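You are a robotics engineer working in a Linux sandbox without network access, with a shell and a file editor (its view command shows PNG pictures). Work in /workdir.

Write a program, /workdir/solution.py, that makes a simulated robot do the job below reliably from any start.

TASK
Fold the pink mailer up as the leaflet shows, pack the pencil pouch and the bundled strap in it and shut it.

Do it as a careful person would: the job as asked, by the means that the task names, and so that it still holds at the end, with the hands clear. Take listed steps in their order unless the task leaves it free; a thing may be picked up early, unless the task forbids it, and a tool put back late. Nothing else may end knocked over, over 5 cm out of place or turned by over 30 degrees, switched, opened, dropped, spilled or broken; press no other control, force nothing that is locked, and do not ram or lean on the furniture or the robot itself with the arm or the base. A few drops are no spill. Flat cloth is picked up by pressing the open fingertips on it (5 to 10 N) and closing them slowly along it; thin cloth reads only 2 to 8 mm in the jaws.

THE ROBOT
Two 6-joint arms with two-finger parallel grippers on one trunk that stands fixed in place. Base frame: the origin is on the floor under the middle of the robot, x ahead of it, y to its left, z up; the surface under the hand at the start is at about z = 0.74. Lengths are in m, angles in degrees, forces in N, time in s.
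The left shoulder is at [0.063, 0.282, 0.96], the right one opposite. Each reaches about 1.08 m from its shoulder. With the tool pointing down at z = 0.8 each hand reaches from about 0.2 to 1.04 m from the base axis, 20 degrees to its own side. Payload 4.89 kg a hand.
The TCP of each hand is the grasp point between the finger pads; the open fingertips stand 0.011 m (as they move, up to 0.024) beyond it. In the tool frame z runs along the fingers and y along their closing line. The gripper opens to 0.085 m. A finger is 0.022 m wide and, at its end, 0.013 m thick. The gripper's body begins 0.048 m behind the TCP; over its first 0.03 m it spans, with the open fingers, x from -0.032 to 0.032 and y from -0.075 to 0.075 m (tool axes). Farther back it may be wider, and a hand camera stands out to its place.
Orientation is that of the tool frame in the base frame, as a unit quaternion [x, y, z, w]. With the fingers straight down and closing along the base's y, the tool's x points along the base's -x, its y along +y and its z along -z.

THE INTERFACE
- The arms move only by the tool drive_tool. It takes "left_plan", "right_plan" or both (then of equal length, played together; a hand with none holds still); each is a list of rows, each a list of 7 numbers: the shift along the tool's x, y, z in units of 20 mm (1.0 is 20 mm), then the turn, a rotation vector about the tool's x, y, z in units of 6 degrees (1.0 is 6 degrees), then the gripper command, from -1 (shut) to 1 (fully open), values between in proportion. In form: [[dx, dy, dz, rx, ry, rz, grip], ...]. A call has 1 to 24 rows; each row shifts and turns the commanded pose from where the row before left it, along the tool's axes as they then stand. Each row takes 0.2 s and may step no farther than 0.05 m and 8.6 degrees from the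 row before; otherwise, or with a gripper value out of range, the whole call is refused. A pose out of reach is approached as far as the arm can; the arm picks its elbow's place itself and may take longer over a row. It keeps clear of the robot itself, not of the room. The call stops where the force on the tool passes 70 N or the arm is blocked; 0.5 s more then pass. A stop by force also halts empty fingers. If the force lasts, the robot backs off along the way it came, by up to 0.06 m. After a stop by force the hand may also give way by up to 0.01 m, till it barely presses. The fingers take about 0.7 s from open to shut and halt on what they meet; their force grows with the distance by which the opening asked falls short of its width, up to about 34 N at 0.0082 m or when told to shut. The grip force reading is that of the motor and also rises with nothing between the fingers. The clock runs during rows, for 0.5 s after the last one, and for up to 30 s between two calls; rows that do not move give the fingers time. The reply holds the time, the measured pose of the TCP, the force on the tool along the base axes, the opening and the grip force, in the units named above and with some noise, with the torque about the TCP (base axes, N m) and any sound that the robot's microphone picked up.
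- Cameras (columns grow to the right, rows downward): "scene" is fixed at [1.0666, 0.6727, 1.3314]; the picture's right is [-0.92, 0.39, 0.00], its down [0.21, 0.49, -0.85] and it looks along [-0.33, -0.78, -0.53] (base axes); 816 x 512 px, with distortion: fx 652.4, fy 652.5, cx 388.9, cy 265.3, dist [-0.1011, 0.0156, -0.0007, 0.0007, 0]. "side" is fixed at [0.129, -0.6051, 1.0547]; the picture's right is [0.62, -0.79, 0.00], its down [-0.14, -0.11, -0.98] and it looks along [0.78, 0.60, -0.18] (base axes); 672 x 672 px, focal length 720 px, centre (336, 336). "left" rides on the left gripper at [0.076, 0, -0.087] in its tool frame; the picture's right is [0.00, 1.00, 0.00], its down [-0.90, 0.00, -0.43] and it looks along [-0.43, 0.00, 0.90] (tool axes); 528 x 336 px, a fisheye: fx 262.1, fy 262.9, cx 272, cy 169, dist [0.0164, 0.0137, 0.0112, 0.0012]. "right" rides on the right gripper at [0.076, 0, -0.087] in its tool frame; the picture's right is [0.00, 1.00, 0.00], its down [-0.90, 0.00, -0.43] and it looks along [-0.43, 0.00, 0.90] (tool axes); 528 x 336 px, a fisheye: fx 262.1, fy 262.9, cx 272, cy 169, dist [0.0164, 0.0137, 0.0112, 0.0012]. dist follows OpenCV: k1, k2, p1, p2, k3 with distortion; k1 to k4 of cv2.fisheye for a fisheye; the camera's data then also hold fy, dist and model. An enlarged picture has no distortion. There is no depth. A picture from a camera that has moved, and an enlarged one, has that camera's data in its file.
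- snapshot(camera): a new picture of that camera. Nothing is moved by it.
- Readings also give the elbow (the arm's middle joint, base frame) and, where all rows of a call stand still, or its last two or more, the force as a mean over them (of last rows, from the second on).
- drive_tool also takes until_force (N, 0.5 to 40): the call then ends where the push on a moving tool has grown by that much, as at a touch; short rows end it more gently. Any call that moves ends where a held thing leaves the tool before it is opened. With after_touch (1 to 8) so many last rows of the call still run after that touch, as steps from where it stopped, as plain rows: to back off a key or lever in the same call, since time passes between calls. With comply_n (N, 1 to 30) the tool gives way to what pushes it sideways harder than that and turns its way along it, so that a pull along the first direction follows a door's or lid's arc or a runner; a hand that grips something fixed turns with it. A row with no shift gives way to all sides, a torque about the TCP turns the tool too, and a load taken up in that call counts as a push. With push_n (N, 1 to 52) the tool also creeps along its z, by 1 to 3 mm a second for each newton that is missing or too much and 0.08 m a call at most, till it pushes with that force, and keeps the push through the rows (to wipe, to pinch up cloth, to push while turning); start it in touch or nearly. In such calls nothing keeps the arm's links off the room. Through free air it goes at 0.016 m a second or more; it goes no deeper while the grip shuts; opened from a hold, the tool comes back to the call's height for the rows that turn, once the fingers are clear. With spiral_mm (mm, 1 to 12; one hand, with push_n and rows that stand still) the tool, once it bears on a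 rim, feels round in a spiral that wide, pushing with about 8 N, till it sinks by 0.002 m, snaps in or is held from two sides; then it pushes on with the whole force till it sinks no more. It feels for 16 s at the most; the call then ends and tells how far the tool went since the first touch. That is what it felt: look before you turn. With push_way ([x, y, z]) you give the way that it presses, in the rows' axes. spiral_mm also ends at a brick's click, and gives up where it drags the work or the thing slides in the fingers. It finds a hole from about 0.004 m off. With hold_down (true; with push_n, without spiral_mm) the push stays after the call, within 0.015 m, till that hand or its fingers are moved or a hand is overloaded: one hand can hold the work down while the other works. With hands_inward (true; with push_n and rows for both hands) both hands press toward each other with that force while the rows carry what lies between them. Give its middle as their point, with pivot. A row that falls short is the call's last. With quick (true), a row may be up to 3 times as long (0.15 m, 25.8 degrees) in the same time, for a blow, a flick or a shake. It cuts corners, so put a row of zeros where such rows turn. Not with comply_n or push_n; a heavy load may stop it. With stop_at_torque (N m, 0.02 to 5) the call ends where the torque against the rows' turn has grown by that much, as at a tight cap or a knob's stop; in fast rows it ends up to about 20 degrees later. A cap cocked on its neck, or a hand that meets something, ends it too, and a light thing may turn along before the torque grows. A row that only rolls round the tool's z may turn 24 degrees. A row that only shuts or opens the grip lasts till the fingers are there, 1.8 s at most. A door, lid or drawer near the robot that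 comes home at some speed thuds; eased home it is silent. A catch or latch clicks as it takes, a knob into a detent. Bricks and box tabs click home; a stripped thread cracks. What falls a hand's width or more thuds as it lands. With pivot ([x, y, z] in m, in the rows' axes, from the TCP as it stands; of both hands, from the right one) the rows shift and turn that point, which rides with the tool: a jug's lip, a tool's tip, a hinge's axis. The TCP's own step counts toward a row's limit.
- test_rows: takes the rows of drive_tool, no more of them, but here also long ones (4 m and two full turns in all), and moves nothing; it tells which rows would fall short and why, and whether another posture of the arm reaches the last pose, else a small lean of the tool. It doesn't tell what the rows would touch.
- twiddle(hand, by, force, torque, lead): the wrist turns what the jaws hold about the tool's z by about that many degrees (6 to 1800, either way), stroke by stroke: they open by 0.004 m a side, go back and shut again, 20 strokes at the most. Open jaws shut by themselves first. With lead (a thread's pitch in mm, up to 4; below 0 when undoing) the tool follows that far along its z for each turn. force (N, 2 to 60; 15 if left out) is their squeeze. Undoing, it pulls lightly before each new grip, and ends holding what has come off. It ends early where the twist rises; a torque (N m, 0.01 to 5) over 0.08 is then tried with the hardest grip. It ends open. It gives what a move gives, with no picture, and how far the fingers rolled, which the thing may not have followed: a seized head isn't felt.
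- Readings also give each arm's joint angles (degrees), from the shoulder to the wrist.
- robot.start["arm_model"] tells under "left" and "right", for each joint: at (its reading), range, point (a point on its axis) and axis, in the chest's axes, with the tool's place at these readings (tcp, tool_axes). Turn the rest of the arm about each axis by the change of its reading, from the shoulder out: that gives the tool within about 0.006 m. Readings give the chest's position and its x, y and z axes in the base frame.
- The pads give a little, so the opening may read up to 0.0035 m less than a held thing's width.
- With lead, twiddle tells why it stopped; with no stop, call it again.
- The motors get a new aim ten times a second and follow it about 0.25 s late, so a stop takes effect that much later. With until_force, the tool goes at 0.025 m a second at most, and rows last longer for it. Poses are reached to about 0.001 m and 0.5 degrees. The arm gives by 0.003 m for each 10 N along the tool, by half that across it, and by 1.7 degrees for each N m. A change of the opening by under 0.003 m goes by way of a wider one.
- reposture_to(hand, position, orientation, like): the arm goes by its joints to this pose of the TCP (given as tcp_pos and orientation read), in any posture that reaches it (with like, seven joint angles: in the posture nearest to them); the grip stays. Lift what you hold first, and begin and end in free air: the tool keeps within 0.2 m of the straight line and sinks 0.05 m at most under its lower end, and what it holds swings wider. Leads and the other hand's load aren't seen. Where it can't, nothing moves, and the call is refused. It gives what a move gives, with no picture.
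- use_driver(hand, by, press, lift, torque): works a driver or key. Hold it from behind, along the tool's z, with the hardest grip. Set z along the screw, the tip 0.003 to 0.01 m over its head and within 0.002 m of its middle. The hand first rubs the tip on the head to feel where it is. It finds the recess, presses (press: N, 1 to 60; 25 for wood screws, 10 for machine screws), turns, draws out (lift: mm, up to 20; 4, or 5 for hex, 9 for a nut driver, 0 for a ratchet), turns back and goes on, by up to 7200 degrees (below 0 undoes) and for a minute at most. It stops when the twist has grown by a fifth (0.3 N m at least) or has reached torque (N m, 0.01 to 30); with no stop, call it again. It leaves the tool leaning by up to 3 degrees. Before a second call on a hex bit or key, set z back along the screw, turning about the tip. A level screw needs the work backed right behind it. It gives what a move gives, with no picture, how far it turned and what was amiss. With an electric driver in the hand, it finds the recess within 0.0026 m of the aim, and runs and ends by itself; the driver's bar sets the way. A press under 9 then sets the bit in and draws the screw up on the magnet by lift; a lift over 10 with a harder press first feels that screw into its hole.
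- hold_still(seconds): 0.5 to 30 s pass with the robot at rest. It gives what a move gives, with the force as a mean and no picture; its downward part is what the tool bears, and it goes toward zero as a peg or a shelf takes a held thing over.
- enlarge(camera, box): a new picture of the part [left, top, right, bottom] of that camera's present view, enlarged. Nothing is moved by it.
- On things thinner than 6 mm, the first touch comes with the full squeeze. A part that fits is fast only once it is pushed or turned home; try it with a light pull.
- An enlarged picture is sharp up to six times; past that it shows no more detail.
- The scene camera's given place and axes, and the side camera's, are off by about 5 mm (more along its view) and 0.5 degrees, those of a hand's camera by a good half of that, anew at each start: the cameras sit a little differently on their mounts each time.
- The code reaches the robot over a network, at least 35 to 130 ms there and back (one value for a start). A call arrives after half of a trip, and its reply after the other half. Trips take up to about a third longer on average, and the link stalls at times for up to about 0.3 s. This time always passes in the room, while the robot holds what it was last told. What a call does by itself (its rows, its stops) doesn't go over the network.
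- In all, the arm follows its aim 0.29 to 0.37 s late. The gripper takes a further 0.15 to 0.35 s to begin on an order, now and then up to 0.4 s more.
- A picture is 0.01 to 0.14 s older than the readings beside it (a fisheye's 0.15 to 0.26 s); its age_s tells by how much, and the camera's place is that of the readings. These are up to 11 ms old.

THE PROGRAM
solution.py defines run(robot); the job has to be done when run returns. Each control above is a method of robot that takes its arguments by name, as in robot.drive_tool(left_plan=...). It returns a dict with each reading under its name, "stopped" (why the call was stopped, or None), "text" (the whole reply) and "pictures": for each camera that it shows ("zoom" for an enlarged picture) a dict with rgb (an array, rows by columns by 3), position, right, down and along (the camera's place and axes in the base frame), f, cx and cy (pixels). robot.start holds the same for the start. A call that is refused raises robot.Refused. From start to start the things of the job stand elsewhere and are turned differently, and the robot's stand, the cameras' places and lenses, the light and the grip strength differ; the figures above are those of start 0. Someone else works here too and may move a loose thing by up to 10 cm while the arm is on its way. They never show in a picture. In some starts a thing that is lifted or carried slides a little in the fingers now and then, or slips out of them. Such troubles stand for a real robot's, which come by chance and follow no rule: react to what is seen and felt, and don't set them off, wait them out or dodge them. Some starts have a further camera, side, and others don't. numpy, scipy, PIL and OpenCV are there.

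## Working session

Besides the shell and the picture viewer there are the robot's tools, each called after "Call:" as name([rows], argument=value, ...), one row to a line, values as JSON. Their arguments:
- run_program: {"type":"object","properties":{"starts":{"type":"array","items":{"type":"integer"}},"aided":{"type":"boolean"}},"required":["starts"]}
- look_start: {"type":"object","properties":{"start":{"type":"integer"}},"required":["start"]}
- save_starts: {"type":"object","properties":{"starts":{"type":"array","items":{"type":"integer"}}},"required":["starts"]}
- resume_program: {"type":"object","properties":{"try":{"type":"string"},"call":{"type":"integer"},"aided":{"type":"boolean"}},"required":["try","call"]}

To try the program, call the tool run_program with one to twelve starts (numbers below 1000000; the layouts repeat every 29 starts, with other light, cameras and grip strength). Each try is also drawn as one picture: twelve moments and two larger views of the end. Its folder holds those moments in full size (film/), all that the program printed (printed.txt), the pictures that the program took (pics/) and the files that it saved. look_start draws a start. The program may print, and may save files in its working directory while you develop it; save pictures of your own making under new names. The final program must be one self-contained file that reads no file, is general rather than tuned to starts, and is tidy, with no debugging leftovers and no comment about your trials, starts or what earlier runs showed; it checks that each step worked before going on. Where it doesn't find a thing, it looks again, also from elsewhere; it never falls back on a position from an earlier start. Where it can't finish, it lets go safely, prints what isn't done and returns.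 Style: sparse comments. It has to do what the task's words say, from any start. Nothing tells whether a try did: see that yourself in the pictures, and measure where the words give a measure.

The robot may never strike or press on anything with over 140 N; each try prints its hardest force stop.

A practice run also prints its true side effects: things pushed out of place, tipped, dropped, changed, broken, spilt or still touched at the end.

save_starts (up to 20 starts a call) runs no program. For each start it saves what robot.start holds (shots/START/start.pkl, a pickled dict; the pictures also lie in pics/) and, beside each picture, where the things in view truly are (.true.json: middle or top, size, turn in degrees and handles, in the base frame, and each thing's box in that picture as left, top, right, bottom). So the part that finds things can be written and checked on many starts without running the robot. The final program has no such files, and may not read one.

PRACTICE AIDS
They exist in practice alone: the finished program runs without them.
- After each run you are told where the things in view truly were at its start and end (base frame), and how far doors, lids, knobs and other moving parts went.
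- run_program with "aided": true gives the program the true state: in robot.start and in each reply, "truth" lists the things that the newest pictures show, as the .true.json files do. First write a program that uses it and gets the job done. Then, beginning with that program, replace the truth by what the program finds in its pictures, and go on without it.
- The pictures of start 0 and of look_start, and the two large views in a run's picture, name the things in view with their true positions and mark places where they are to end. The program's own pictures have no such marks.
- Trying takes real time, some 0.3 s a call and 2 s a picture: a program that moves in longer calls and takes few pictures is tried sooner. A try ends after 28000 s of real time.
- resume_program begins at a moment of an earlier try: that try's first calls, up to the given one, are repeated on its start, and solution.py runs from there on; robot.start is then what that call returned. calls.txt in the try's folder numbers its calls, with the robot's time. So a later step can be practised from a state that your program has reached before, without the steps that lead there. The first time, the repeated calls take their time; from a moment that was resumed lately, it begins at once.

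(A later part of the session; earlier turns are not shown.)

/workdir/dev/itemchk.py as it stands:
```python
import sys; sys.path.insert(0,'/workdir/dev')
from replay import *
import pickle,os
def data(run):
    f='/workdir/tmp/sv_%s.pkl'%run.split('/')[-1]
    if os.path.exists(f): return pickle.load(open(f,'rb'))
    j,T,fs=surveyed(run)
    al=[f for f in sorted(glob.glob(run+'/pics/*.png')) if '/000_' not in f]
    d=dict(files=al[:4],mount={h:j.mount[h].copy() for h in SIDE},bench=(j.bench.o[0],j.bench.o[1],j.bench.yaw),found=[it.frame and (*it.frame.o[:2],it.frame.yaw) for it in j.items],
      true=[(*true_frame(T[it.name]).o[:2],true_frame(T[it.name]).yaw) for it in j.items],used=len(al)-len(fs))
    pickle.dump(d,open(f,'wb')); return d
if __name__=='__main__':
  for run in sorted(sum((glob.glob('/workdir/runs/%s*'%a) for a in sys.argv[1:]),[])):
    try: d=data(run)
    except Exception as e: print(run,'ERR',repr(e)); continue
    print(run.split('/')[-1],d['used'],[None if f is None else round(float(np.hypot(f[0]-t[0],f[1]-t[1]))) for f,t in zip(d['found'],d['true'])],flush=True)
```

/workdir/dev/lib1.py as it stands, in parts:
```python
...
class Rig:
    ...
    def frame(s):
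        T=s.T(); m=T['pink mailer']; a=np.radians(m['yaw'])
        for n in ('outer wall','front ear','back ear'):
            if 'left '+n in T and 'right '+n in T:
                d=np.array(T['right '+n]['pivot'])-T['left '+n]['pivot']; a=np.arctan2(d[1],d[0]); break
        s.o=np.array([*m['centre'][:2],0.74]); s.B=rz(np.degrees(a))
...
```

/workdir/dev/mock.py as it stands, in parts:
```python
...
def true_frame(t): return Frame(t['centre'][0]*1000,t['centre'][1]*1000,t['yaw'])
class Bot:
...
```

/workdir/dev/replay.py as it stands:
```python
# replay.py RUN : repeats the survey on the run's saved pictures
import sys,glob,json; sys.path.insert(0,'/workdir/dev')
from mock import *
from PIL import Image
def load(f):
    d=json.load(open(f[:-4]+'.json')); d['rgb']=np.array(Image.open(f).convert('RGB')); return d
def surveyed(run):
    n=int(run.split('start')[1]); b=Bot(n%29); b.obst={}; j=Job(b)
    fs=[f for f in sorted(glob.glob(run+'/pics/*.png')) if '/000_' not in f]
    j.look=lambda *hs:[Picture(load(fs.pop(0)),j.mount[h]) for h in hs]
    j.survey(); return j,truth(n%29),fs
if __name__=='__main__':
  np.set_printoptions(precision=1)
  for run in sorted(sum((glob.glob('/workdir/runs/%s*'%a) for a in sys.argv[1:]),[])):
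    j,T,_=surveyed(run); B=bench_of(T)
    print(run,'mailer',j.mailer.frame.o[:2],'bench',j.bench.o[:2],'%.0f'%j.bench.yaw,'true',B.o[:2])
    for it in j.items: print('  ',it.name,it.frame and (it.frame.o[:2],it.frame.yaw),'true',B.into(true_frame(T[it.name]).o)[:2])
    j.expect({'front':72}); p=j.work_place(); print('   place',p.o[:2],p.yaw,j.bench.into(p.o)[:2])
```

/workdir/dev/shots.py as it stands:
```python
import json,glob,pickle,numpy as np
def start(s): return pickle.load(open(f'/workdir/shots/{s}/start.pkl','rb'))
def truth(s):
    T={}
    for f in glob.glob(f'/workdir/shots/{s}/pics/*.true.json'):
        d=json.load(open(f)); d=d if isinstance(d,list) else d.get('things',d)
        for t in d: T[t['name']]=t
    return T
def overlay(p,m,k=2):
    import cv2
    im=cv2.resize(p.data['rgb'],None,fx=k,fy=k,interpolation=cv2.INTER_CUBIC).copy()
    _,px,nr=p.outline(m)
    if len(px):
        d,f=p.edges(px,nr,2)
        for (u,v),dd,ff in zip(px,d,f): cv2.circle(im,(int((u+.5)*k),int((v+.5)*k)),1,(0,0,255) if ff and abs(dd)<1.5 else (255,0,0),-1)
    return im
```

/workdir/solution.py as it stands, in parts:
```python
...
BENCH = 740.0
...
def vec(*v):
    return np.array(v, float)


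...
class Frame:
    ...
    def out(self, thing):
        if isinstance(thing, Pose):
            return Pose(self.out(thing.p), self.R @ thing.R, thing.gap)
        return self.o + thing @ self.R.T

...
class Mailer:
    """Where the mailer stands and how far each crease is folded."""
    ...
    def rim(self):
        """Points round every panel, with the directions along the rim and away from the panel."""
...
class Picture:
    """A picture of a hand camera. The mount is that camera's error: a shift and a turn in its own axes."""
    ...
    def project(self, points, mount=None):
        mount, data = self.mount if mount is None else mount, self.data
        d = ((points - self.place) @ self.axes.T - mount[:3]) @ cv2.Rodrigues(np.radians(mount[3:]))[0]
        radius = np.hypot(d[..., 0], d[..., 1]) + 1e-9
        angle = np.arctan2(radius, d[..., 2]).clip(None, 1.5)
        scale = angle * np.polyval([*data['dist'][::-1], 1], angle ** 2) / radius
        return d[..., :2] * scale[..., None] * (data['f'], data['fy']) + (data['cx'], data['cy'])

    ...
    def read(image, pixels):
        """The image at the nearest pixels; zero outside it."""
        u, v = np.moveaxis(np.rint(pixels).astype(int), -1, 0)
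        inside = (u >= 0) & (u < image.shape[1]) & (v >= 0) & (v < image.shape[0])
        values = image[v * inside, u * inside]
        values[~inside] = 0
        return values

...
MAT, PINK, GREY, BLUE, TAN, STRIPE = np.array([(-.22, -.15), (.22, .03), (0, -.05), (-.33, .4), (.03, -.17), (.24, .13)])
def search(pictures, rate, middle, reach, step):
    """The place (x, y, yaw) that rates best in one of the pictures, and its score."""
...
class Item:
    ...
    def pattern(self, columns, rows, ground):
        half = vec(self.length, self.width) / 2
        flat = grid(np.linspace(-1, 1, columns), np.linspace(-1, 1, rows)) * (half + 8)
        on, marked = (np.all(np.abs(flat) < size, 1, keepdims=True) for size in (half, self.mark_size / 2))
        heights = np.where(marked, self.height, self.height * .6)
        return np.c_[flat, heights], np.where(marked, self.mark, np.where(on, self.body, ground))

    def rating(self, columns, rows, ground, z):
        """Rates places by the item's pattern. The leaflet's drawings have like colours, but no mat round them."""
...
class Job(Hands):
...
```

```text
truly, at the start (base frame, m): pink mailer middle [0.725, -0.098, 0.741], turned -71.0 degrees; pencil pouch middle [0.832, 0.165, 0.749], turned -6.0 degrees; pink mailer inside top [0.729, -0.097, 0.743], turned -71.0 degrees; bundled strap middle [0.956, -0.273, 0.748], turned 101.0 degrees; pivot pin middle [0.715, -0.42, 0.763], turned -90.0 degrees; return spring middle [0.785, -0.42, 0.755], turned -90.0 degrees; press ram middle [0.865, -0.42, 0.791], turned -90.0 degrees; ball grip middle [0.715, -0.505, 0.758], turned -90.0 degrees; pink mailer right front ear middle [0.683, -0.23, 0.741], turned to -0.0 degrees (shut 90.0, open 0.0); pink mailer right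 inner wall middle [0.785, -0.274, 0.741], turned to 0.0 degrees (shut 90.0, open 0.0); pink mailer right wall top middle [0.775, -0.243, 0.741], turned to 0.0 degrees (shut 90.0, open 0.0); upper die middle [0.785, -0.505, 0.752], turned -90.0 degrees; pink mailer right outer wall middle [0.764, -0.212, 0.741], turned to -0.0 degrees (shut 90.0, open 0.0); lower die middle [0.865, -0.478, 0.762], turned -90.0 degrees; die block middle [0.865, -0.476, 0.751], turned -90.0 degrees; depth stop middle [0.865, -0.532, 0.771], turned -90.0 degrees
truly, at the end (base frame, m): pink mailer middle [0.671, -0.045, 0.741], turned -95.0 degrees; pencil pouch middle [0.664, -0.042, 0.752], turned -95.0 degrees; pink mailer inside top [0.675, -0.045, 0.743], turned -95.0 degrees; bundled strap middle [0.665, -0.044, 0.769], turned -95.0 degrees; pink mailer right wall top middle [0.664, -0.132, 0.8], turned to 93.8 degrees (shut 90.0, open 0.0); pink mailer left wall top middle [0.678, 0.043, 0.8], turned to 90.9 degrees (shut 90.0, open 0.0); pink mailer right outer wall middle [0.663, -0.135, 0.771], turned to 89.5 degrees (shut 90.0, open 0.0); pink mailer right front ear middle [0.631, -0.129, 0.771], turned to 89.4 degrees (shut 90.0, open 0.0); pink mailer left outer wall middle [0.678, 0.046, 0.771], turned to 89.5 degrees (shut 90.0, open 0.0); pink mailer left front ear middle [0.646, 0.045, 0.771], turned to 89.4 degrees (shut 90.0, open 0.0); pink mailer right lid wing middle [0.665, -0.124, 0.777], turned to 89.0 degrees (shut 90.0, open 0.0); pink mailer right inner wall middle [0.664, -0.128, 0.771], turned to 85.5 degrees (shut 90.0, open 0.0); pink mailer left lid wing middle [0.678, 0.034, 0.777], turned to 90.2 degrees (shut 90.0, open 0.0); pink mailer left inner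 wall middle [0.678, 0.039, 0.771], turned to 88.4 degrees (shut 90.0, open 0.0); pink mailer right back ear middle [0.693, -0.134, 0.769], turned to 89.5 degrees (shut 90.0, open 0.0); pink mailer left back ear middle [0.707, 0.04, 0.769], turned to 89.5 degrees (shut 90.0, open 0.0)
truly, parts that move: pink mailer right front ear turns from 90 (shut) to 0 (open) degrees: -0 at the start, -1.2 to 151.5 on the way, 89.4 at the end; pink mailer right inner wall turns from 90 (shut) to 0 (open) degrees: 0 at the start, 0 to 109.1 on the way, 85.5 at the end; pink mailer right wall top turns from 90 (shut) to 0 (open) degrees: 0 at the start, 0 to 95 on the way, 93.8 at the end; pink mailer right outer wall turns from 90 (shut) to 0 (open) degrees: -0 at the start, -0.1 to 90.4 on the way, 89.5 at the end; pink mailer front wall turns from 90 (shut) to 0 (open) degrees: 0 at the start, 0 to 95.8 on the way, 86.2 at the end; pink mailer right back ear turns from 90 (shut) to 0 (open) degrees: 0 at the start, -26.9 to 147.5 on the way, 89.5 at the end; pink mailer left inner wall turns from 90 (shut) to 0 (open) degrees: 0 at the start, 0 to 108.5 on the way, 88.4 at the end; pink mailer back wall turns from 90 (shut) to 0 (open) degrees: -0 at the start, -0 to 149.7 on the way, 91.3 at the end
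Trying again, as the right hand does not hold what it should.
The mailer is folded, packed and shut.

start 432256: the program ran to its end; ended at 687 s after 324 calls; force stops 0; side effects: none; picture: runs/081_start432256/film.png
truly, at the start (base frame, m): pink mailer middle [0.742, 0.163, 0.741], turned -114.0 degrees; pencil pouch middle [0.961, 0.32, 0.749], turned 58.0 degrees; pink mailer inside top [0.746, 0.162, 0.743], turned -114.0 degrees; bundled strap middle [0.883, -0.152, 0.748], turned 6.0 degrees; pivot pin middle [0.715, -0.27, 0.763], turned -90.0 degrees; pink mailer left front ear middle [0.713, 0.298, 0.741], turned to -0.0 degrees (shut 90.0, open 0.0); pink mailer right inner wall middle [0.666, -0.006, 0.741], turned to 0.0 degrees (shut 90.0, open 0.0); ball grip middle [0.715, -0.355, 0.758], turned -90.0 degrees; pink mailer front wall middle [0.666, 0.198, 0.741], turned to 0.0 degrees (shut 90.0, open 0.0); pink mailer right wall top middle [0.679, 0.024, 0.741], turned to 0.0 degrees (shut 90.0, open 0.0); return spring middle [0.785, -0.27, 0.755], turned -90.0 degrees; pink mailer left outer wall middle [0.792, 0.273, 0.741], turned to -0.0 degrees (shut 90.0, open 0.0); pink mailer left wall top middle [0.805, 0.303, 0.741], turned to 0.0 degrees (shut 90.0, open 0.0); pink mailer right outer wall middle [0.693, 0.054, 0.741], turned to -0.0 degrees (shut 90.0, open 0.0); pink mailer left inner wall middle [0.819, 0.333, 0.741], turned to 0.0 degrees (shut 90.0, open 0.0); pink mailer right front ear middle [0.622, 0.096, 0.741], turned to -0.0 degrees (shut 90.0, open 0.0)
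truly, at the end (base frame, m): pink mailer middle [0.669, 0.111, 0.741], turned -88.0 degrees; pencil pouch middle [0.664, 0.113, 0.752], turned -89.0 degrees; pink mailer inside top [0.673, 0.111, 0.743], turned -88.0 degrees; bundled strap middle [0.665, 0.112, 0.769], turned 91.0 degrees; pink mailer right wall top middle [0.671, 0.024, 0.8], turned to 92.3 degrees (shut 90.0, open 0.0); pink mailer left wall top middle [0.666, 0.199, 0.8], turned to 93.9 degrees (shut 90.0, open 0.0); pink mailer right outer wall middle [0.672, 0.02, 0.771], turned to 89.5 degrees (shut 90.0, open 0.0); pink mailer right front ear middle [0.639, 0.023, 0.771], turned to 89.4 degrees (shut 90.0, open 0.0); pink mailer left outer wall middle [0.666, 0.202, 0.771], turned to 89.5 degrees (shut 90.0, open 0.0); pink mailer left front ear middle [0.634, 0.198, 0.771], turned to 89.4 degrees (shut 90.0, open 0.0); pink mailer right lid wing middle [0.673, 0.032, 0.777], turned to 90.5 degrees (shut 90.0, open 0.0); pink mailer right inner wall middle [0.671, 0.027, 0.771], turned to 87.0 degrees (shut 90.0, open 0.0); pink mailer left lid wing middle [0.668, 0.191, 0.777], turned to 89.8 degrees (shut 90.0, open 0.0); pink mailer left inner wall middle [0.666, 0.195, 0.771], turned to 85.4 degrees (shut 90.0, open 0.0); pink mailer right back ear middle [0.701, 0.025, 0.769], turned to 89.5 degrees (shut 90.0, open 0.0); pink mailer left back ear middle [0.696, 0.2, 0.769], turned to 89.5 degrees (shut 90.0, open 0.0)
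truly, parts that move: pink mailer left front ear turns from 90 (shut) to 0 (open) degrees: -0 at the start, -1.1 to 151.7 on the way, 89.4 at the end; pink mailer right inner wall turns from 90 (shut) to 0 (open) degrees: 0 at the start, 0 to 102.9 on the way, 87 at the end; pink mailer front wall turns from 90 (shut) to 0 (open) degrees: 0 at the start, 0 to 96.5 on the way, 86.5 at the end; pink mailer right wall top turns from 90 (shut) to 0 (open) degrees: 0 at the start, 0 to 94.3 on the way, 92.3 at the end; pink mailer left outer wall turns from 90 (shut) to 0 (open) degrees: -0 at the start, -0.1 to 90.4 on the way, 89.5 at the end; pink mailer left wall top turns from 90 (shut) to 0 (open) degrees: 0 at the start, 0 to 94.7 on the way, 93.9 at the end; pink mailer right outer wall turns from 90 (shut) to 0 (open) degrees: -0 at the start, -0 to 90.4 on the way, 89.5 at the end; pink mailer left inner wall turns from 90 (shut) to 0 (open) degrees: 0 at the start, 0 to 91.8 on the way, 85.4 at the end
The mailer is folded, packed and shut.

start 485474: the program ran to its end; ended at 890 s after 412 calls; force stops 0; side effects: none; picture: runs/081_start485474/film.png
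truly, at the start (base frame, m): pink mailer middle [0.594, -0.061, 0.741], turned -59.0 degrees; pencil pouch middle [0.602, 0.24, 0.749], turned 114.0 degrees; pink mailer inside top [0.598, -0.059, 0.743], turned -59.0 degrees; bundled strap middle [0.925, -0.064, 0.748], turned 174.0 degrees; pink mailer right inner wall middle [0.689, -0.22, 0.741], turned to 0.0 degrees (shut 90.0, open 0.0); pink mailer right wall top middle [0.673, -0.193, 0.741], turned to 0.0 degrees (shut 90.0, open 0.0); pink mailer right outer wall middle [0.656, -0.164, 0.741], turned to -0.0 degrees (shut 90.0, open 0.0); pink mailer right front ear middle [0.581, -0.199, 0.741], turned to -0.0 degrees (shut 90.0, open 0.0); pink mailer right back ear middle [0.722, -0.114, 0.741], turned to 0.0 degrees (shut 90.0, open 0.0); pink mailer left inner wall middle [0.499, 0.098, 0.741], turned to 0.0 degrees (shut 90.0, open 0.0); pivot pin middle [0.838, -0.321, 0.763], turned -45.0 degrees; pink mailer left wall top middle [0.516, 0.071, 0.741], turned to 0.0 degrees (shut 90.0, open 0.0); pink mailer left back ear middle [0.608, 0.076, 0.741], turned to 0.0 degrees (shut 90.0, open 0.0); pink mailer left outer wall middle [0.532, 0.042, 0.741], turned to -0.0 degrees (shut 90.0, open 0.0); return spring middle [0.888, -0.272, 0.755], turned -45.0 degrees; pink mailer front wall middle [0.523, -0.104, 0.741], turned to 0.0 degrees (shut 90.0, open 0.0)
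truly, at the end (base frame, m): pink mailer middle [0.511, -0.027, 0.741], turned -75.0 degrees; pencil pouch middle [0.602, 0.24, 0.749], turned 114.0 degrees; pink mailer inside top [0.515, -0.026, 0.743], turned -75.0 degrees; bundled strap middle [0.925, -0.064, 0.748], turned 174.0 degrees; pink mailer right lid wing middle [0.598, -0.109, 0.853], turned to -0.1 degrees (shut 90.0, open 0.0); pink mailer left lid wing middle [0.546, 0.086, 0.853], turned to 1.3 degrees (shut 90.0, open 0.0); pink mailer tuck flap middle [0.577, -0.01, 0.931], turned to 1.1 degrees (shut 90.0, open 0.0); pink mailer left wall top middle [0.489, 0.058, 0.8], turned to 92.0 degrees (shut 90.0, open 0.0); pivot pin middle [0.838, -0.321, 0.763], turned -45.0 degrees; pink mailer right wall top middle [0.534, -0.112, 0.8], turned to 92.8 degrees (shut 90.0, open 0.0); pink mailer lid middle [0.572, -0.011, 0.853], turned to 0.6 degrees (shut 90.0, open 0.0); pink mailer left outer wall middle [0.488, 0.061, 0.771], turned to 89.5 degrees (shut 90.0, open 0.0); pink mailer left front ear middle [0.458, 0.049, 0.771], turned to 89.4 degrees (shut 90.0, open 0.0); press ram middle [0.944, -0.215, 0.791], turned -45.0 degrees; return spring middle [0.888, -0.272, 0.755], turned -45.0 degrees; pink mailer right back ear middle [0.565, -0.104, 0.771], turned to 89.4 degrees (shut 90.0, open 0.0)
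truly, parts that move: pink mailer right inner wall turns from 90 (shut) to 0 (open) degrees: 0 at the start, 0 to 109 on the way, 86.5 at the end; pink mailer right wall top turns from 90 (shut) to 0 (open) degrees: 0 at the start, 0 to 94 on the way, 92.8 at the end; pink mailer right outer wall turns from 90 (shut) to 0 (open) degrees: -0 at the start, -0.2 to 90.4 on the way, 89.5 at the end; pink mailer right front ear turns from 90 (shut) to 0 (open) degrees: -0 at the start, -1.1 to 149.9 on the way, 89.4 at the end; pink mailer right back ear turns from 90 (shut) to 0 (open) degrees: 0 at the start, -26.4 to 149.8 on the way, 89.4 at the end; pink mailer left inner wall turns from 90 (shut) to 0 (open) degrees: 0 at the start, 0 to 108.4 on the way, 87.3 at the end; pink mailer left wall top turns from 90 (shut) to 0 (open) degrees: 0 at the start, 0 to 93.3 on the way, 92 at the end; pink mailer left back ear turns from 90 (shut) to 0 (open) degrees: 0 at the start, -26.4 to 146.4 on the way, 89.4 at the end
Trying again, as the right hand cannot reach its place.
Trying again, as the right hand cannot reach its place.
Trying again, as the right hand cannot reach its place.
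Trying again, as the right hand cannot reach its place.
Trying again, as the right hand cannot reach its place.
Trying again, as the right hand cannot reach its place.
Stopped, as the right hand cannot reach its place. Not done: packing the pouch, packing the strap, folding the tuck flap and one wing, folding the other wing, shutting the lid.

start 815444: the program ran to its end; ended at 662 s after 323 calls; force stops 0; side effects: none; picture: runs/081_start815444/film.png
truly, at the start (base frame, m): pink mailer middle [0.719, -0.144, 0.741], turned -76.0 degrees; pencil pouch middle [0.722, 0.123, 0.749], turned -10.0 degrees; pink mailer inside top [0.723, -0.143, 0.743], turned -76.0 degrees; bundled strap middle [0.91, -0.325, 0.748], turned -155.0 degrees; pivot pin middle [0.665, -0.47, 0.763], turned -90.0 degrees; press ram middle [0.815, -0.47, 0.791], turned -90.0 degrees; return spring middle [0.735, -0.47, 0.755], turned -90.0 degrees; ball grip middle [0.665, -0.555, 0.758], turned -90.0 degrees; pink mailer right front ear middle [0.667, -0.272, 0.741], turned to -0.0 degrees (shut 90.0, open 0.0); pink mailer right inner wall middle [0.765, -0.324, 0.741], turned to 0.0 degrees (shut 90.0, open 0.0); upper die middle [0.735, -0.555, 0.752], turned -90.0 degrees; lower die middle [0.815, -0.528, 0.762], turned -90.0 degrees; pink mailer right wall top middle [0.757, -0.293, 0.741], turned to 0.0 degrees (shut 90.0, open 0.0); die block middle [0.815, -0.526, 0.751], turned -90.0 degrees; pink mailer right outer wall middle [0.749, -0.261, 0.741], turned to -0.0 degrees (shut 90.0, open 0.0); depth stop middle [0.815, -0.582, 0.771], turned -90.0 degrees
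truly, at the end (base frame, m): pink mailer middle [0.611, -0.15, 0.741], turned -91.0 degrees; pencil pouch middle [0.605, -0.148, 0.752], turned -89.0 degrees; pink mailer inside top [0.615, -0.15, 0.743], turned -91.0 degrees; bundled strap middle [0.606, -0.15, 0.769], turned -90.0 degrees; pink mailer right wall top middle [0.61, -0.238, 0.8], turned to 91.7 degrees (shut 90.0, open 0.0); pink mailer left wall top middle [0.612, -0.062, 0.8], turned to 91.1 degrees (shut 90.0, open 0.0); pivot pin middle [0.665, -0.47, 0.763], turned -90.0 degrees; pink mailer right outer wall middle [0.61, -0.241, 0.771], turned to 89.5 degrees (shut 90.0, open 0.0); pink mailer right front ear middle [0.577, -0.237, 0.771], turned to 89.4 degrees (shut 90.0, open 0.0); pink mailer left outer wall middle [0.612, -0.059, 0.771], turned to 89.5 degrees (shut 90.0, open 0.0); pink mailer left front ear middle [0.58, -0.062, 0.771], turned to 89.4 degrees (shut 90.0, open 0.0); pink mailer right lid wing middle [0.61, -0.23, 0.777], turned to 89.0 degrees (shut 90.0, open 0.0); pink mailer right inner wall middle [0.61, -0.234, 0.771], turned to 87.6 degrees (shut 90.0, open 0.0); pink mailer left lid wing middle [0.613, -0.07, 0.777], turned to 89.0 degrees (shut 90.0, open 0.0); pink mailer left inner wall middle [0.612, -0.066, 0.771], turned to 88.2 degrees (shut 90.0, open 0.0); pink mailer right back ear middle [0.639, -0.238, 0.769], turned to 89.5 degrees (shut 90.0, open 0.0)
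truly, parts that move: pink mailer right front ear turns from 90 (shut) to 0 (open) degrees: -0 at the start, -1.3 to 148.6 on the way, 89.4 at the end; pink mailer right inner wall turns from 90 (shut) to 0 (open) degrees: 0 at the start, 0 to 109.1 on the way, 87.6 at the end; pink mailer right wall top turns from 90 (shut) to 0 (open) degrees: 0 at the start, 0 to 94.1 on the way, 91.7 at the end; pink mailer right outer wall turns from 90 (shut) to 0 (open) degrees: -0 at the start, -0.1 to 90.4 on the way, 89.5 at the end; pink mailer front wall turns from 90 (shut) to 0 (open) degrees: 0 at the start, 0 to 95.6 on the way, 86.3 at the end; pink mailer right back ear turns from 90 (shut) to 0 (open) degrees: 0 at the start, -28.9 to 148 on the way, 89.5 at the end; pink mailer back wall turns from 90 (shut) to 0 (open) degrees: -0 at the start, -0 to 151.7 on the way, 91.3 at the end; pink mailer right lid wing turns from 90 (shut) to 0 (open) degrees: 0 at the start, -0.6 to 165.1 on the way, 89 at the end
The mailer is folded, packed and shut.

start 561071: the program ran to its end; ended at 704 s after 339 calls; force stops 0; side effects: none; picture: runs/081_start561071/film.png
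truly, at the start (base frame, m): pink mailer middle [0.716, -0.015, 0.741], turned -83.0 degrees; pencil pouch middle [0.991, 0.156, 0.749], turned 84.0 degrees; pink mailer inside top [0.72, -0.014, 0.743], turned -83.0 degrees; bundled strap middle [0.885, -0.3, 0.748], turned 175.0 degrees; pivot pin middle [0.715, -0.42, 0.763], turned -90.0 degrees; pink mailer left inner wall middle [0.693, 0.17, 0.741], turned to 0.0 degrees (shut 90.0, open 0.0); pink mailer right inner wall middle [0.74, -0.199, 0.741], turned to 0.0 degrees (shut 90.0, open 0.0); pink mailer left wall top middle [0.697, 0.138, 0.741], turned to 0.0 degrees (shut 90.0, open 0.0); return spring middle [0.785, -0.42, 0.755], turned -90.0 degrees; pink mailer right wall top middle [0.736, -0.167, 0.741], turned to 0.0 degrees (shut 90.0, open 0.0); pink mailer right front ear middle [0.649, -0.135, 0.741], turned to -0.0 degrees (shut 90.0, open 0.0); ball grip middle [0.715, -0.505, 0.758], turned -90.0 degrees; pink mailer left outer wall middle [0.701, 0.105, 0.741], turned to -0.0 degrees (shut 90.0, open 0.0); press ram middle [0.865, -0.42, 0.791], turned -90.0 degrees; pink mailer right outer wall middle [0.732, -0.134, 0.741], turned to -0.0 degrees (shut 90.0, open 0.0); pink mailer left front ear middle [0.621, 0.085, 0.741], turned to -0.0 degrees (shut 90.0, open 0.0)
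truly, at the end (base frame, m): pink mailer middle [0.669, -0.006, 0.741], turned -93.0 degrees; pencil pouch middle [0.661, 0.001, 0.752], turned 86.0 degrees; pink mailer inside top [0.673, -0.007, 0.743], turned -93.0 degrees; bundled strap middle [0.662, -0.005, 0.769], turned -94.0 degrees; pink mailer right wall top middle [0.664, -0.094, 0.8], turned to 90.7 degrees (shut 90.0, open 0.0); pink mailer left wall top middle [0.673, 0.081, 0.8], turned to 92.3 degrees (shut 90.0, open 0.0); pink mailer right outer wall middle [0.664, -0.097, 0.771], turned to 89.5 degrees (shut 90.0, open 0.0); pink mailer left outer wall middle [0.673, 0.085, 0.771], turned to 89.5 degrees (shut 90.0, open 0.0); pink mailer right front ear middle [0.632, -0.092, 0.771], turned to 89.4 degrees (shut 90.0, open 0.0); pink mailer left front ear middle [0.641, 0.083, 0.771], turned to 89.4 degrees (shut 90.0, open 0.0); pink mailer left lid wing middle [0.674, 0.073, 0.777], turned to 89.0 degrees (shut 90.0, open 0.0); pink mailer right lid wing middle [0.665, -0.086, 0.777], turned to 90.0 degrees (shut 90.0, open 0.0); pink mailer right inner wall middle [0.664, -0.09, 0.771], turned to 88.6 degrees (shut 90.0, open 0.0); pink mailer left inner wall middle [0.673, 0.077, 0.771], turned to 87.0 degrees (shut 90.0, open 0.0); pink mailer right back ear middle [0.693, -0.095, 0.769], turned to 89.5 degrees (shut 90.0, open 0.0); pink mailer left back ear middle [0.703, 0.08, 0.769], turned to 89.5 degrees (shut 90.0, open 0.0)
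truly, parts that move: pink mailer left inner wall turns from 90 (shut) to 0 (open) degrees: 0 at the start, 0 to 109.2 on the way, 87 at the end; pink mailer right inner wall turns from 90 (shut) to 0 (open) degrees: 0 at the start, 0 to 108.9 on the way, 88.6 at the end; pink mailer left wall top turns from 90 (shut) to 0 (open) degrees: 0 at the start, 0 to 94.4 on the way, 92.3 at the end; pink mailer right wall top turns from 90 (shut) to 0 (open) degrees: 0 at the start, 0 to 94.1 on the way, 90.7 at the end; pink mailer right front ear turns from 90 (shut) to 0 (open) degrees: -0 at the start, -1.2 to 150.9 on the way, 89.4 at the end; pink mailer left outer wall turns from 90 (shut) to 0 (open) degrees: -0 at the start, -0 to 90.4 on the way, 89.5 at the end; pink mailer right outer wall turns from 90 (shut) to 0 (open) degrees: -0 at the start, -0.1 to 90.4 on the way, 89.5 at the end; pink mailer left front ear turns from 90 (shut) to 0 (open) degrees: -0 at the start, -1.2 to 149.8 on the way, 89.4 at the end
The mailer is folded, packed and shut.

start 183357: the program ran to its end; ended at 678 s after 338 calls; force stops 0; side effects: none; picture: runs/081_start183357/film.png
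truly, at the start (base frame, m): pink mailer middle [0.693, -0.033, 0.741], turned -78.0 degrees; pencil pouch middle [0.911, 0.207, 0.749], turned 95.0 degrees; pink mailer inside top [0.697, -0.032, 0.743], turned -78.0 degrees; bundled strap middle [0.86, -0.244, 0.748], turned -111.0 degrees; pivot pin middle [0.715, -0.37, 0.763], turned -90.0 degrees; ball grip middle [0.715, -0.455, 0.758], turned -90.0 degrees; pink mailer right front ear middle [0.636, -0.159, 0.741], turned to -0.0 degrees (shut 90.0, open 0.0); pink mailer right inner wall middle [0.733, -0.215, 0.741], turned to 0.0 degrees (shut 90.0, open 0.0); return spring middle [0.785, -0.37, 0.755], turned -90.0 degrees; pink mailer right wall top middle [0.726, -0.183, 0.741], turned to 0.0 degrees (shut 90.0, open 0.0); pink mailer right outer wall middle [0.719, -0.151, 0.741], turned to -0.0 degrees (shut 90.0, open 0.0); press ram middle [0.865, -0.37, 0.791], turned -90.0 degrees; upper die middle [0.785, -0.455, 0.752], turned -90.0 degrees; pink mailer front wall middle [0.611, -0.051, 0.741], turned to 0.0 degrees (shut 90.0, open 0.0); lower die middle [0.865, -0.428, 0.762], turned -90.0 degrees; die block middle [0.865, -0.426, 0.751], turned -90.0 degrees
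truly, at the end (base frame, m): pink mailer middle [0.663, -0.012, 0.741], turned -90.0 degrees; pencil pouch middle [0.652, -0.013, 0.752], turned 91.0 degrees; pink mailer inside top [0.667, -0.012, 0.743], turned -90.0 degrees; bundled strap middle [0.651, -0.012, 0.769], turned -90.0 degrees; pink mailer left wall top middle [0.663, 0.076, 0.8], turned to 91.4 degrees (shut 90.0, open 0.0); pink mailer right wall top middle [0.662, -0.099, 0.8], turned to 90.6 degrees (shut 90.0, open 0.0); pink mailer left front ear middle [0.631, 0.076, 0.771], turned to 89.4 degrees (shut 90.0, open 0.0); pink mailer left outer wall middle [0.663, 0.08, 0.771], turned to 89.5 degrees (shut 90.0, open 0.0); pink mailer right outer wall middle [0.662, -0.103, 0.771], turned to 89.5 degrees (shut 90.0, open 0.0); pink mailer right front ear middle [0.63, -0.099, 0.771], turned to 89.4 degrees (shut 90.0, open 0.0); pink mailer left lid wing middle [0.664, 0.068, 0.777], turned to 89.0 degrees (shut 90.0, open 0.0); pink mailer left inner wall middle [0.663, 0.072, 0.771], turned to 87.9 degrees (shut 90.0, open 0.0); pink mailer right lid wing middle [0.663, -0.091, 0.777], turned to 90.4 degrees (shut 90.0, open 0.0); pink mailer right inner wall middle [0.662, -0.095, 0.771], turned to 88.7 degrees (shut 90.0, open 0.0); pivot pin middle [0.715, -0.37, 0.763], turned -90.0 degrees; pink mailer right back ear middle [0.692, -0.099, 0.769], turned to 89.5 degrees (shut 90.0, open 0.0)
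truly, parts that move: pink mailer right front ear turns from 90 (shut) to 0 (open) degrees: -0 at the start, -1.3 to 146.9 on the way, 89.4 at the end; pink mailer right inner wall turns from 90 (shut) to 0 (open) degrees: 0 at the start, 0 to 109.2 on the way, 88.7 at the end; pink mailer right wall top turns from 90 (shut) to 0 (open) degrees: 0 at the start, 0 to 93.4 on the way, 90.6 at the end; pink mailer right outer wall turns from 90 (shut) to 0 (open) degrees: -0 at the start, -0.1 to 90.5 on the way, 89.5 at the end; pink mailer front wall turns from 90 (shut) to 0 (open) degrees: 0 at the start, 0 to 97.5 on the way, 86.2 at the end; pink mailer left inner wall turns from 90 (shut) to 0 (open) degrees: 0 at the start, 0 to 101.9 on the way, 87.9 at the end; pink mailer right back ear turns from 90 (shut) to 0 (open) degrees: 0 at the start, -31.8 to 150.2 on the way, 89.5 at the end; pink mailer left wall top turns from 90 (shut) to 0 (open) degrees: 0 at the start, 0 to 93.9 on the way, 91.4 at the end
The mailer is folded, packed and shut.

start 178371: the program ran to its end; ended at 684 s after 335 calls; force stops 0; side effects: none; picture: runs/081_start178371/film.png
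truly, at the start (base frame, m): pink mailer middle [0.548, -0.039, 0.741], turned -49.0 degrees; pencil pouch middle [0.617, 0.271, 0.749], turned 126.0 degrees; pink mailer inside top [0.551, -0.037, 0.743], turned -49.0 degrees; bundled strap middle [0.845, -0.129, 0.748], turned 178.0 degrees; pink mailer left back ear middle [0.538, 0.098, 0.741], turned to 0.0 degrees (shut 90.0, open 0.0); pink mailer left lid wing middle [0.608, 0.146, 0.741], turned to 0.0 degrees (shut 90.0, open 0.0); pink mailer left inner wall middle [0.427, 0.101, 0.741], turned to 0.0 degrees (shut 90.0, open 0.0); pink mailer left wall top middle [0.448, 0.077, 0.741], turned to 0.0 degrees (shut 90.0, open 0.0); pink mailer left outer wall middle [0.47, 0.052, 0.741], turned to -0.0 degrees (shut 90.0, open 0.0); pink mailer lid middle [0.674, 0.069, 0.741], turned to -0.0 degrees (shut 90.0, open 0.0); pink mailer back wall middle [0.612, 0.015, 0.741], turned to -0.0 degrees (shut 90.0, open 0.0); pink mailer right inner wall middle [0.67, -0.18, 0.741], turned to 0.0 degrees (shut 90.0, open 0.0); pink mailer right wall top middle [0.649, -0.156, 0.741], turned to 0.0 degrees (shut 90.0, open 0.0); pink mailer tuck flap middle [0.733, 0.12, 0.741], turned to -0.0 degrees (shut 90.0, open 0.0); pink mailer right outer wall middle [0.627, -0.131, 0.741], turned to -0.0 degrees (shut 90.0, open 0.0); pink mailer right front ear middle [0.559, -0.177, 0.741], turned to -0.0 degrees (shut 90.0, open 0.0)
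truly, at the end (base frame, m): pink mailer middle [0.527, -0.024, 0.741], turned -78.0 degrees; pencil pouch middle [0.519, -0.022, 0.752], turned -78.0 degrees; pink mailer inside top [0.531, -0.023, 0.743], turned -78.0 degrees; bundled strap middle [0.522, -0.026, 0.769], turned -78.0 degrees; pink mailer right wall top middle [0.545, -0.11, 0.8], turned to 91.6 degrees (shut 90.0, open 0.0); pink mailer left wall top middle [0.509, 0.062, 0.8], turned to 93.3 degrees (shut 90.0, open 0.0); pink mailer right outer wall middle [0.546, -0.113, 0.771], turned to 89.5 degrees (shut 90.0, open 0.0); pink mailer right front ear middle [0.514, -0.116, 0.771], turned to 89.4 degrees (shut 90.0, open 0.0); pink mailer left outer wall middle [0.509, 0.065, 0.771], turned to 89.5 degrees (shut 90.0, open 0.0); pink mailer left front ear middle [0.478, 0.055, 0.771], turned to 89.4 degrees (shut 90.0, open 0.0); pink mailer right lid wing middle [0.544, -0.102, 0.777], turned to 89.7 degrees (shut 90.0, open 0.0); pink mailer right inner wall middle [0.545, -0.106, 0.771], turned to 87.7 degrees (shut 90.0, open 0.0); pink mailer left lid wing middle [0.512, 0.054, 0.777], turned to 89.0 degrees (shut 90.0, open 0.0); pink mailer left inner wall middle [0.51, 0.058, 0.771], turned to 86.0 degrees (shut 90.0, open 0.0); pink mailer right back ear middle [0.574, -0.104, 0.769], turned to 89.5 degrees (shut 90.0, open 0.0); pink mailer left back ear middle [0.538, 0.068, 0.769], turned to 89.5 degrees (shut 90.0, open 0.0)
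truly, parts that move: pink mailer left back ear turns from 90 (shut) to 0 (open) degrees: 0 at the start, -26.9 to 151.8 on the way, 89.5 at the end; pink mailer left lid wing turns from 90 (shut) to 0 (open) degrees: 0 at the start, -0.9 to 161.8 on the way, 89 at the end; pink mailer left inner wall turns from 90 (shut) to 0 (open) degrees: 0 at the start, 0 to 105.2 on the way, 86 at the end; pink mailer left wall top turns from 90 (shut) to 0 (open) degrees: 0 at the start, 0 to 94.6 on the way, 93.3 at the end; pink mailer left outer wall turns from 90 (shut) to 0 (open) degrees: -0 at the start, -0 to 90.4 on the way, 89.5 at the end; pink mailer lid turns from 90 (shut) to 0 (open) degrees: -0 at the start, -5.9 to 96.1 on the way, 91.2 at the end; pink mailer back wall turns from 90 (shut) to 0 (open) degrees: -0 at the start, -0 to 149.8 on the way, 91.3 at the end; pink mailer right inner wall turns from 90 (shut) to 0 (open) degrees: 0 at the start, 0 to 102.1 on the way, 87.7 at the end
The mailer is folded, packed and shut.
```

```bash
cd /workdir; python dev/itemchk.py 081_start485474; python - <<'E'
from PIL import Image
import glob,pickle
print(pickle.load(open('tmp/sv_081_start485474.pkl','rb'))['found'])
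fs=[f for f in sorted(glob.glob('runs/081_start485474/pics/*.png')) if '/000_' not in f]
print([f.split('/')[-1][:-4] for f in fs[-14:]])
M=Image.new('RGB',(1584,504))
for i,f in enumerate(fs[:2]): M.paste(Image.open(f).resize((792,504)),(i*792,0))
M.save('tmp/m.png')
E
```

```text
081_start485474 6 [689, 2]
[(np.float64(1084.8543029620498), np.float64(-251.28948345012253), np.float64(-45.0)), (np.float64(922.7922062023167), np.float64(-64.81775940836502), np.float64(-5.25))]
['400_left', '401_right', '406_left', '411_left', '412_right', '417_left', '418_right', '434_left', '435_right', '440_left', '445_left', '446_right', '450_left', '451_right']
```

View /workdir/tmp/m.png

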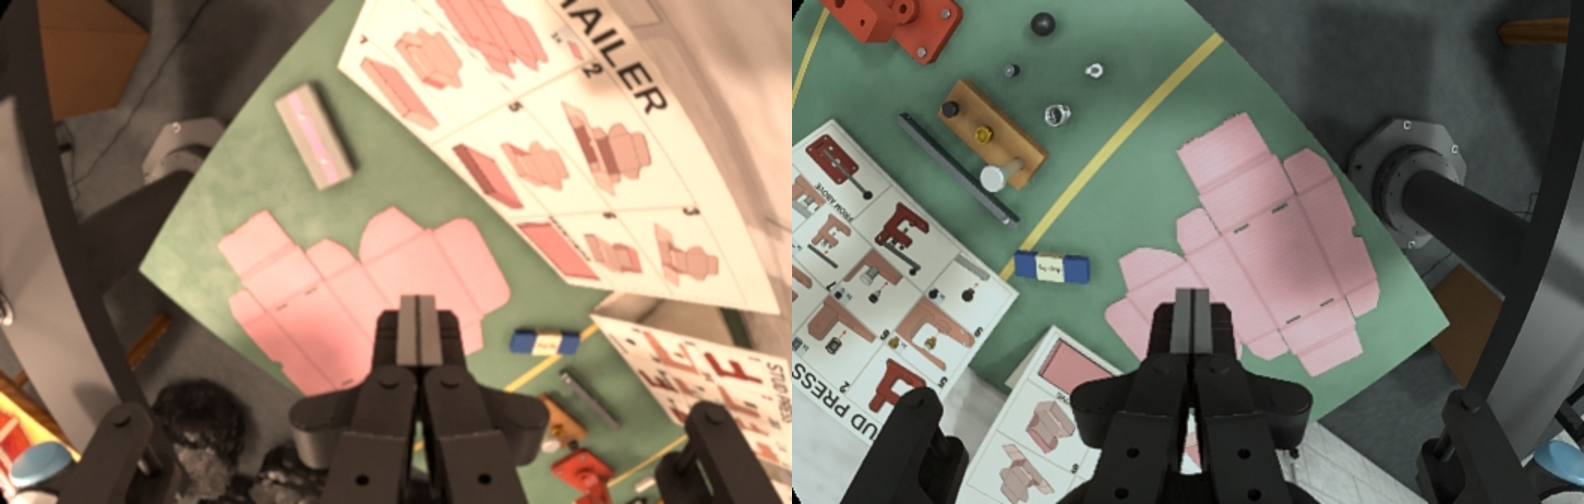

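```bash
cd /workdir; cat > dev/casts.py <<'E'
import sys; sys.path.insert(0,'/workdir/dev')
from replay import *
import pickle
np.set_printoptions(precision=2,suppress=True)
d=pickle.load(open('tmp/sv_081_start485474.pkl','rb')); O={}; exec(open('/workdir/tmp/final_v3.py').read(),O)
it=O['Job'](Bot(0)).items[0]; D=load(d['files'][0]); t=d['true'][0]
print('v3 score',O['search']([O['Picture'](D,d['mount']['left'])],*it.pattern(30,15,O['MAT']),vec(*t),(6,6,3),(3,3,3),BENCH)[1],
      'v4',search([Picture(D,d['mount']['left'])],Job(Bot(0)).items[0].rating(30,15,MAT,BENCH),vec(*t),(6,6,3),(3,3,3))[1])
def est(rgb):
    logs=np.log(cv2.GaussianBlur(rgb.astype(np.float32),(0,0),2)+5).reshape(-1,3)
    logs=logs[logs.max(1)>np.percentile(logs.max(1),85)-1]
    c=logs[:,::2]-logs[:,1:2]; g=-c.sum(1)
    return np.median(c[np.abs(g-np.percentile(g,88))<.08],0)
rows=[]
for run in sorted(glob.glob('runs/07[2-9]_*')+glob.glob('runs/08*')):
    n=int(run.split('start')[1])
    try: T=truth(n%29)
    except Exception: continue
    m=Mailer(true_frame(T['pink mailer'])); P,_,out=m.rim()
    for x in [f for f in sorted(glob.glob(run+'/pics/*.png')) if '/000_' not in f][:2]:
        D=load(x); p=Picture(D,np.zeros(6)); rgb=D['rgb'].astype(np.float32)+5; C=np.log(rgb[...,::2]/rgb[...,1:2])
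        def med(pts):
            px=p.project(m.frame.out(pts)); k=p.read(p.lit,px); return np.median(p.read(C,px)[k],0)
        ins=np.linalg.norm((P+20*out)[:,None]-P,axis=2).min(1)>17
        rows.append((n,*med((P+20*out)[ins]),*med((P-15*out)[ins]),*est(D['rgb'])))
R=np.array(rows); print(len(R),'cols mat r,b | card r,b | estimate r,b')
for q in 0,5,50,95,100: print(q,np.percentile(R[:,1:],q,0))
e=R[:,5:]-R[:,1:3]; print('est-mat mean',e.mean(0),'sd',e.std(0),'max',np.abs(e-e.mean(0)).max(0)); print('card sd raw',R[:,3:5].std(0),'balanced',(R[:,3:5]-R[:,5:]).std(0))
for i in np.argsort(-np.abs(R[:,1:3]-np.median(R[:,1:3],0)).max(1))[:6]: print(int(R[i,0]),R[i,1:])
E
timeout 500 python dev/casts.py; sed -n '/    def look/,/^$/p' solution.py; grep -n "self.mount\b" solution.py | head; cat dev/allk.py | head -30
```

```text
v3 score 0.730897938026281 v4 0.5481734535197107
    def look(self, *hands):
        self.wait()
        return [Picture(self.robot.snapshot(camera=hand)['pictures'][hand], self.mount[hand]) for hand in hands]

388:        self.data, self.mount = data, mount
400:        mount, data = self.mount if mount is None else mount, self.data
629:        self.mount = {hand: np.zeros(6) for hand in SIDE}
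748:        return [Picture(self.robot.snapshot(camera=hand)['pictures'][hand], self.mount[hand]) for hand in hands]
836:        self.mailer, share = fit(mailer, pictures, {}, list(self.mount.values()))
# allk.py RUN.. : refit all saved looks, print share and errors against truth
import sys; sys.path.insert(0,'/workdir/dev')
from lk import *
import lk
TN = {'front': 'front wall', 'back': 'back wall', 'lid': 'lid', 'tuck': 'tuck flap'}
for h in SIDE: TN.update({h + ' front ear': h + ' front ear', h + ' back ear': h + ' back ear', h + ' wing': h + ' lid wing', h + ' outer': h + ' outer wall', h + ' top': h + ' wall top', h + ' inner': h + ' inner wall'})
_f=lk.fit; Q=[]
def f(*a):
    m,q=_f(*a); Q.append(round(float(q),2)); return m,q
lk.fit=f
def one(a):
    r,i=a; l=looks(r)[i]
    if 'unsure' not in l: return
    h=Hands.__new__(Hands); h.mailer=prior(l); Q.clear(); t=time.time(); ok=h.recognise(pics(l),l['unsure']); T=l['truth']; out=''
    if 'pink mailer' in T:
        m=T['pink mailer']; a=m['yaw']
        if 'left outer wall' in T and 'right outer wall' in T:
            d=np.array(T['right outer wall']['pivot'])-T['left outer wall']['pivot']; a=np.degrees(np.arctan2(d[1],d[0]))
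        e=h.mailer.frame.into(np.array(m['centre'])*1000); out='%.1f %.1f y%.1f'%(e[0],e[1],a-h.mailer.frame.yaw)
    for n,tn in TN.items():
        if tn in T and abs(T[tn]['now']-h.mailer.angle[n])>3 and (h.mailer.angle[n] or T[tn]['now']>5): out+=' %s=%.0f(%.0f)'%(''.join(w[0] for w in n.split()),T[tn]['now'],h.mailer.angle[n])
    return '%s L%d %s %s %s %s'%(r[4:],i,l['where'][-16:],'' if ok else 'FAIL',Q[-2:],out)
if __name__=='__main__':
    from multiprocessing import Pool
    jobs=[(r,i) for r in sys.argv[1:] for i in range(len(looks(r)))]
    for o in Pool(4).map(one,jobs):
        if o: print(o)Traceback (most recent call last):
  File "/workdir/dev/casts.py", line 19, in <module>
    m=Mailer(true_frame(T['pink mailer'])); P,_,out=m.rim()
                        ~^^^^^^^^^^^^^^^
KeyError: 'pink mailer'
```

```bash
cd /workdir; sed -i "s/    try: T=truth(n%29)/    try: T=truth(n%29); T['pink mailer']/" dev/casts.py; timeout 500 python dev/casts.py 2>&1 | tail -15; sed -n '/def pics/,/^def /p;/def looks/,/^def /p' dev/lk.py | head -14; ls runs/*/looks.pkl | tail -14 | tr '\n' ' '; grep -n "Picture(" dev/*.py | cut -c1-110 | head
```

```text
v3 score 0.730897938026281 v4 0.5481734535197107
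94 cols mat r,b | card r,b | estimate r,b
0 [-0.21 -0.11  0.03 -0.1  -0.35 -0.28]
5 [-0.01 -0.06  0.16 -0.02 -0.26 -0.21]
50 [ 0.26  0.04  0.27  0.04 -0.22 -0.14]
95 [ 0.31  0.08  0.32  0.09 -0.17 -0.09]
100 [ 0.34  0.13  0.34  0.13 -0.01 -0.05]
est-mat mean [-0.43 -0.17] sd [0.11 0.03] max [0.4  0.15]
card sd raw [0.05 0.03] balanced [0.05 0.01]
432771 [-0.21 -0.09  0.25  0.06 -0.24 -0.11]
245634 [-0.12 -0.01  0.22  0.08 -0.24 -0.09]
23 [-0.05 -0.11  0.28  0.02 -0.17 -0.15]
71 [-0.04  0.05  0.26  0.08 -0.26 -0.11]
825595 [-0.04  0.06  0.24  0.08 -0.27 -0.09]
815444 [ 0.    0.02  0.25  0.07 -0.24 -0.1 ]
def looks(run): return pickle.load(open(sorted(glob.glob('/workdir/runs/%s*'%run))[-1]+'/looks.pkl','rb'))
def pics(l): return [Picture(d,np.array(l['state']['mount'][h])) for h,d in zip(l['hands'],l['data'])]
def pics(l): return [Picture(d,np.array(l['state']['mount'][h])) for h,d in zip(l['hands'],l['data'])]
def prior(l): return Mailer(Frame(*l['state']['frame']),l['state']['angle'])
runs/072_start45/looks.pkl runs/072_start59/looks.pkl runs/072_start68/looks.pkl runs/072_start72/looks.pkl runs/075_start22/looks.pkl runs/075_start23/looks.pkl runs/075_start42/looks.pkl runs/075_start51/looks.pkl runs/077_start107/looks.pkl runs/077_start112/looks.pkl runs/077_start53/looks.pkl runs/077_start71/looks.pkl runs/077_start87/looks.pkl runs/077_start94/looks.pkl dev/casts.py:8:      'v4',search([Picture(D,d['mount']['left'])],Job(Bot(0)).items[0].rating(30,15,MAT,BENCH),
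dev/casts.py:21:        D=load(x); p=Picture(D,np.zeros(6)); rgb=D['rgb'].astype(np.float32)+5; C=np.log(rgb[.
dev/cmpfind.py:16:            m=d['mount']['left' if 'left' in x else 'right']; D=load(x); pn,po=Picture(D,m),
dev/inhand.py:15:        z=tip[2]-4-11*np.sin(np.radians(lean)); P=Picture(l['data'][0],np.array(l['state']['m
dev/itemring.py:10:    d=pickle.load(open(f,'rb')); pics=[Picture(load(x),d['mount']['left' if 'left' in x els
dev/itemsc.py:7:    d=pickle.load(open(f,'rb')); pics=[Picture(load(x),d['mount']['left' if 'left' in x else '
dev/lk.py:8:def pics(l): return [Picture(d,np.array(l['state']['mount'][h])) for h,d in zip(l['hands'],l['data
dev/replay.py:10:    j.look=lambda *hs:[Picture(load(fs.pop(0)),j.mount[h]) for h in hs]
dev/v1.py:15:        p=Picture(S['pictures'][h],np.zeros(6)); n=len(p.outline(Mailer(F))[0])
```

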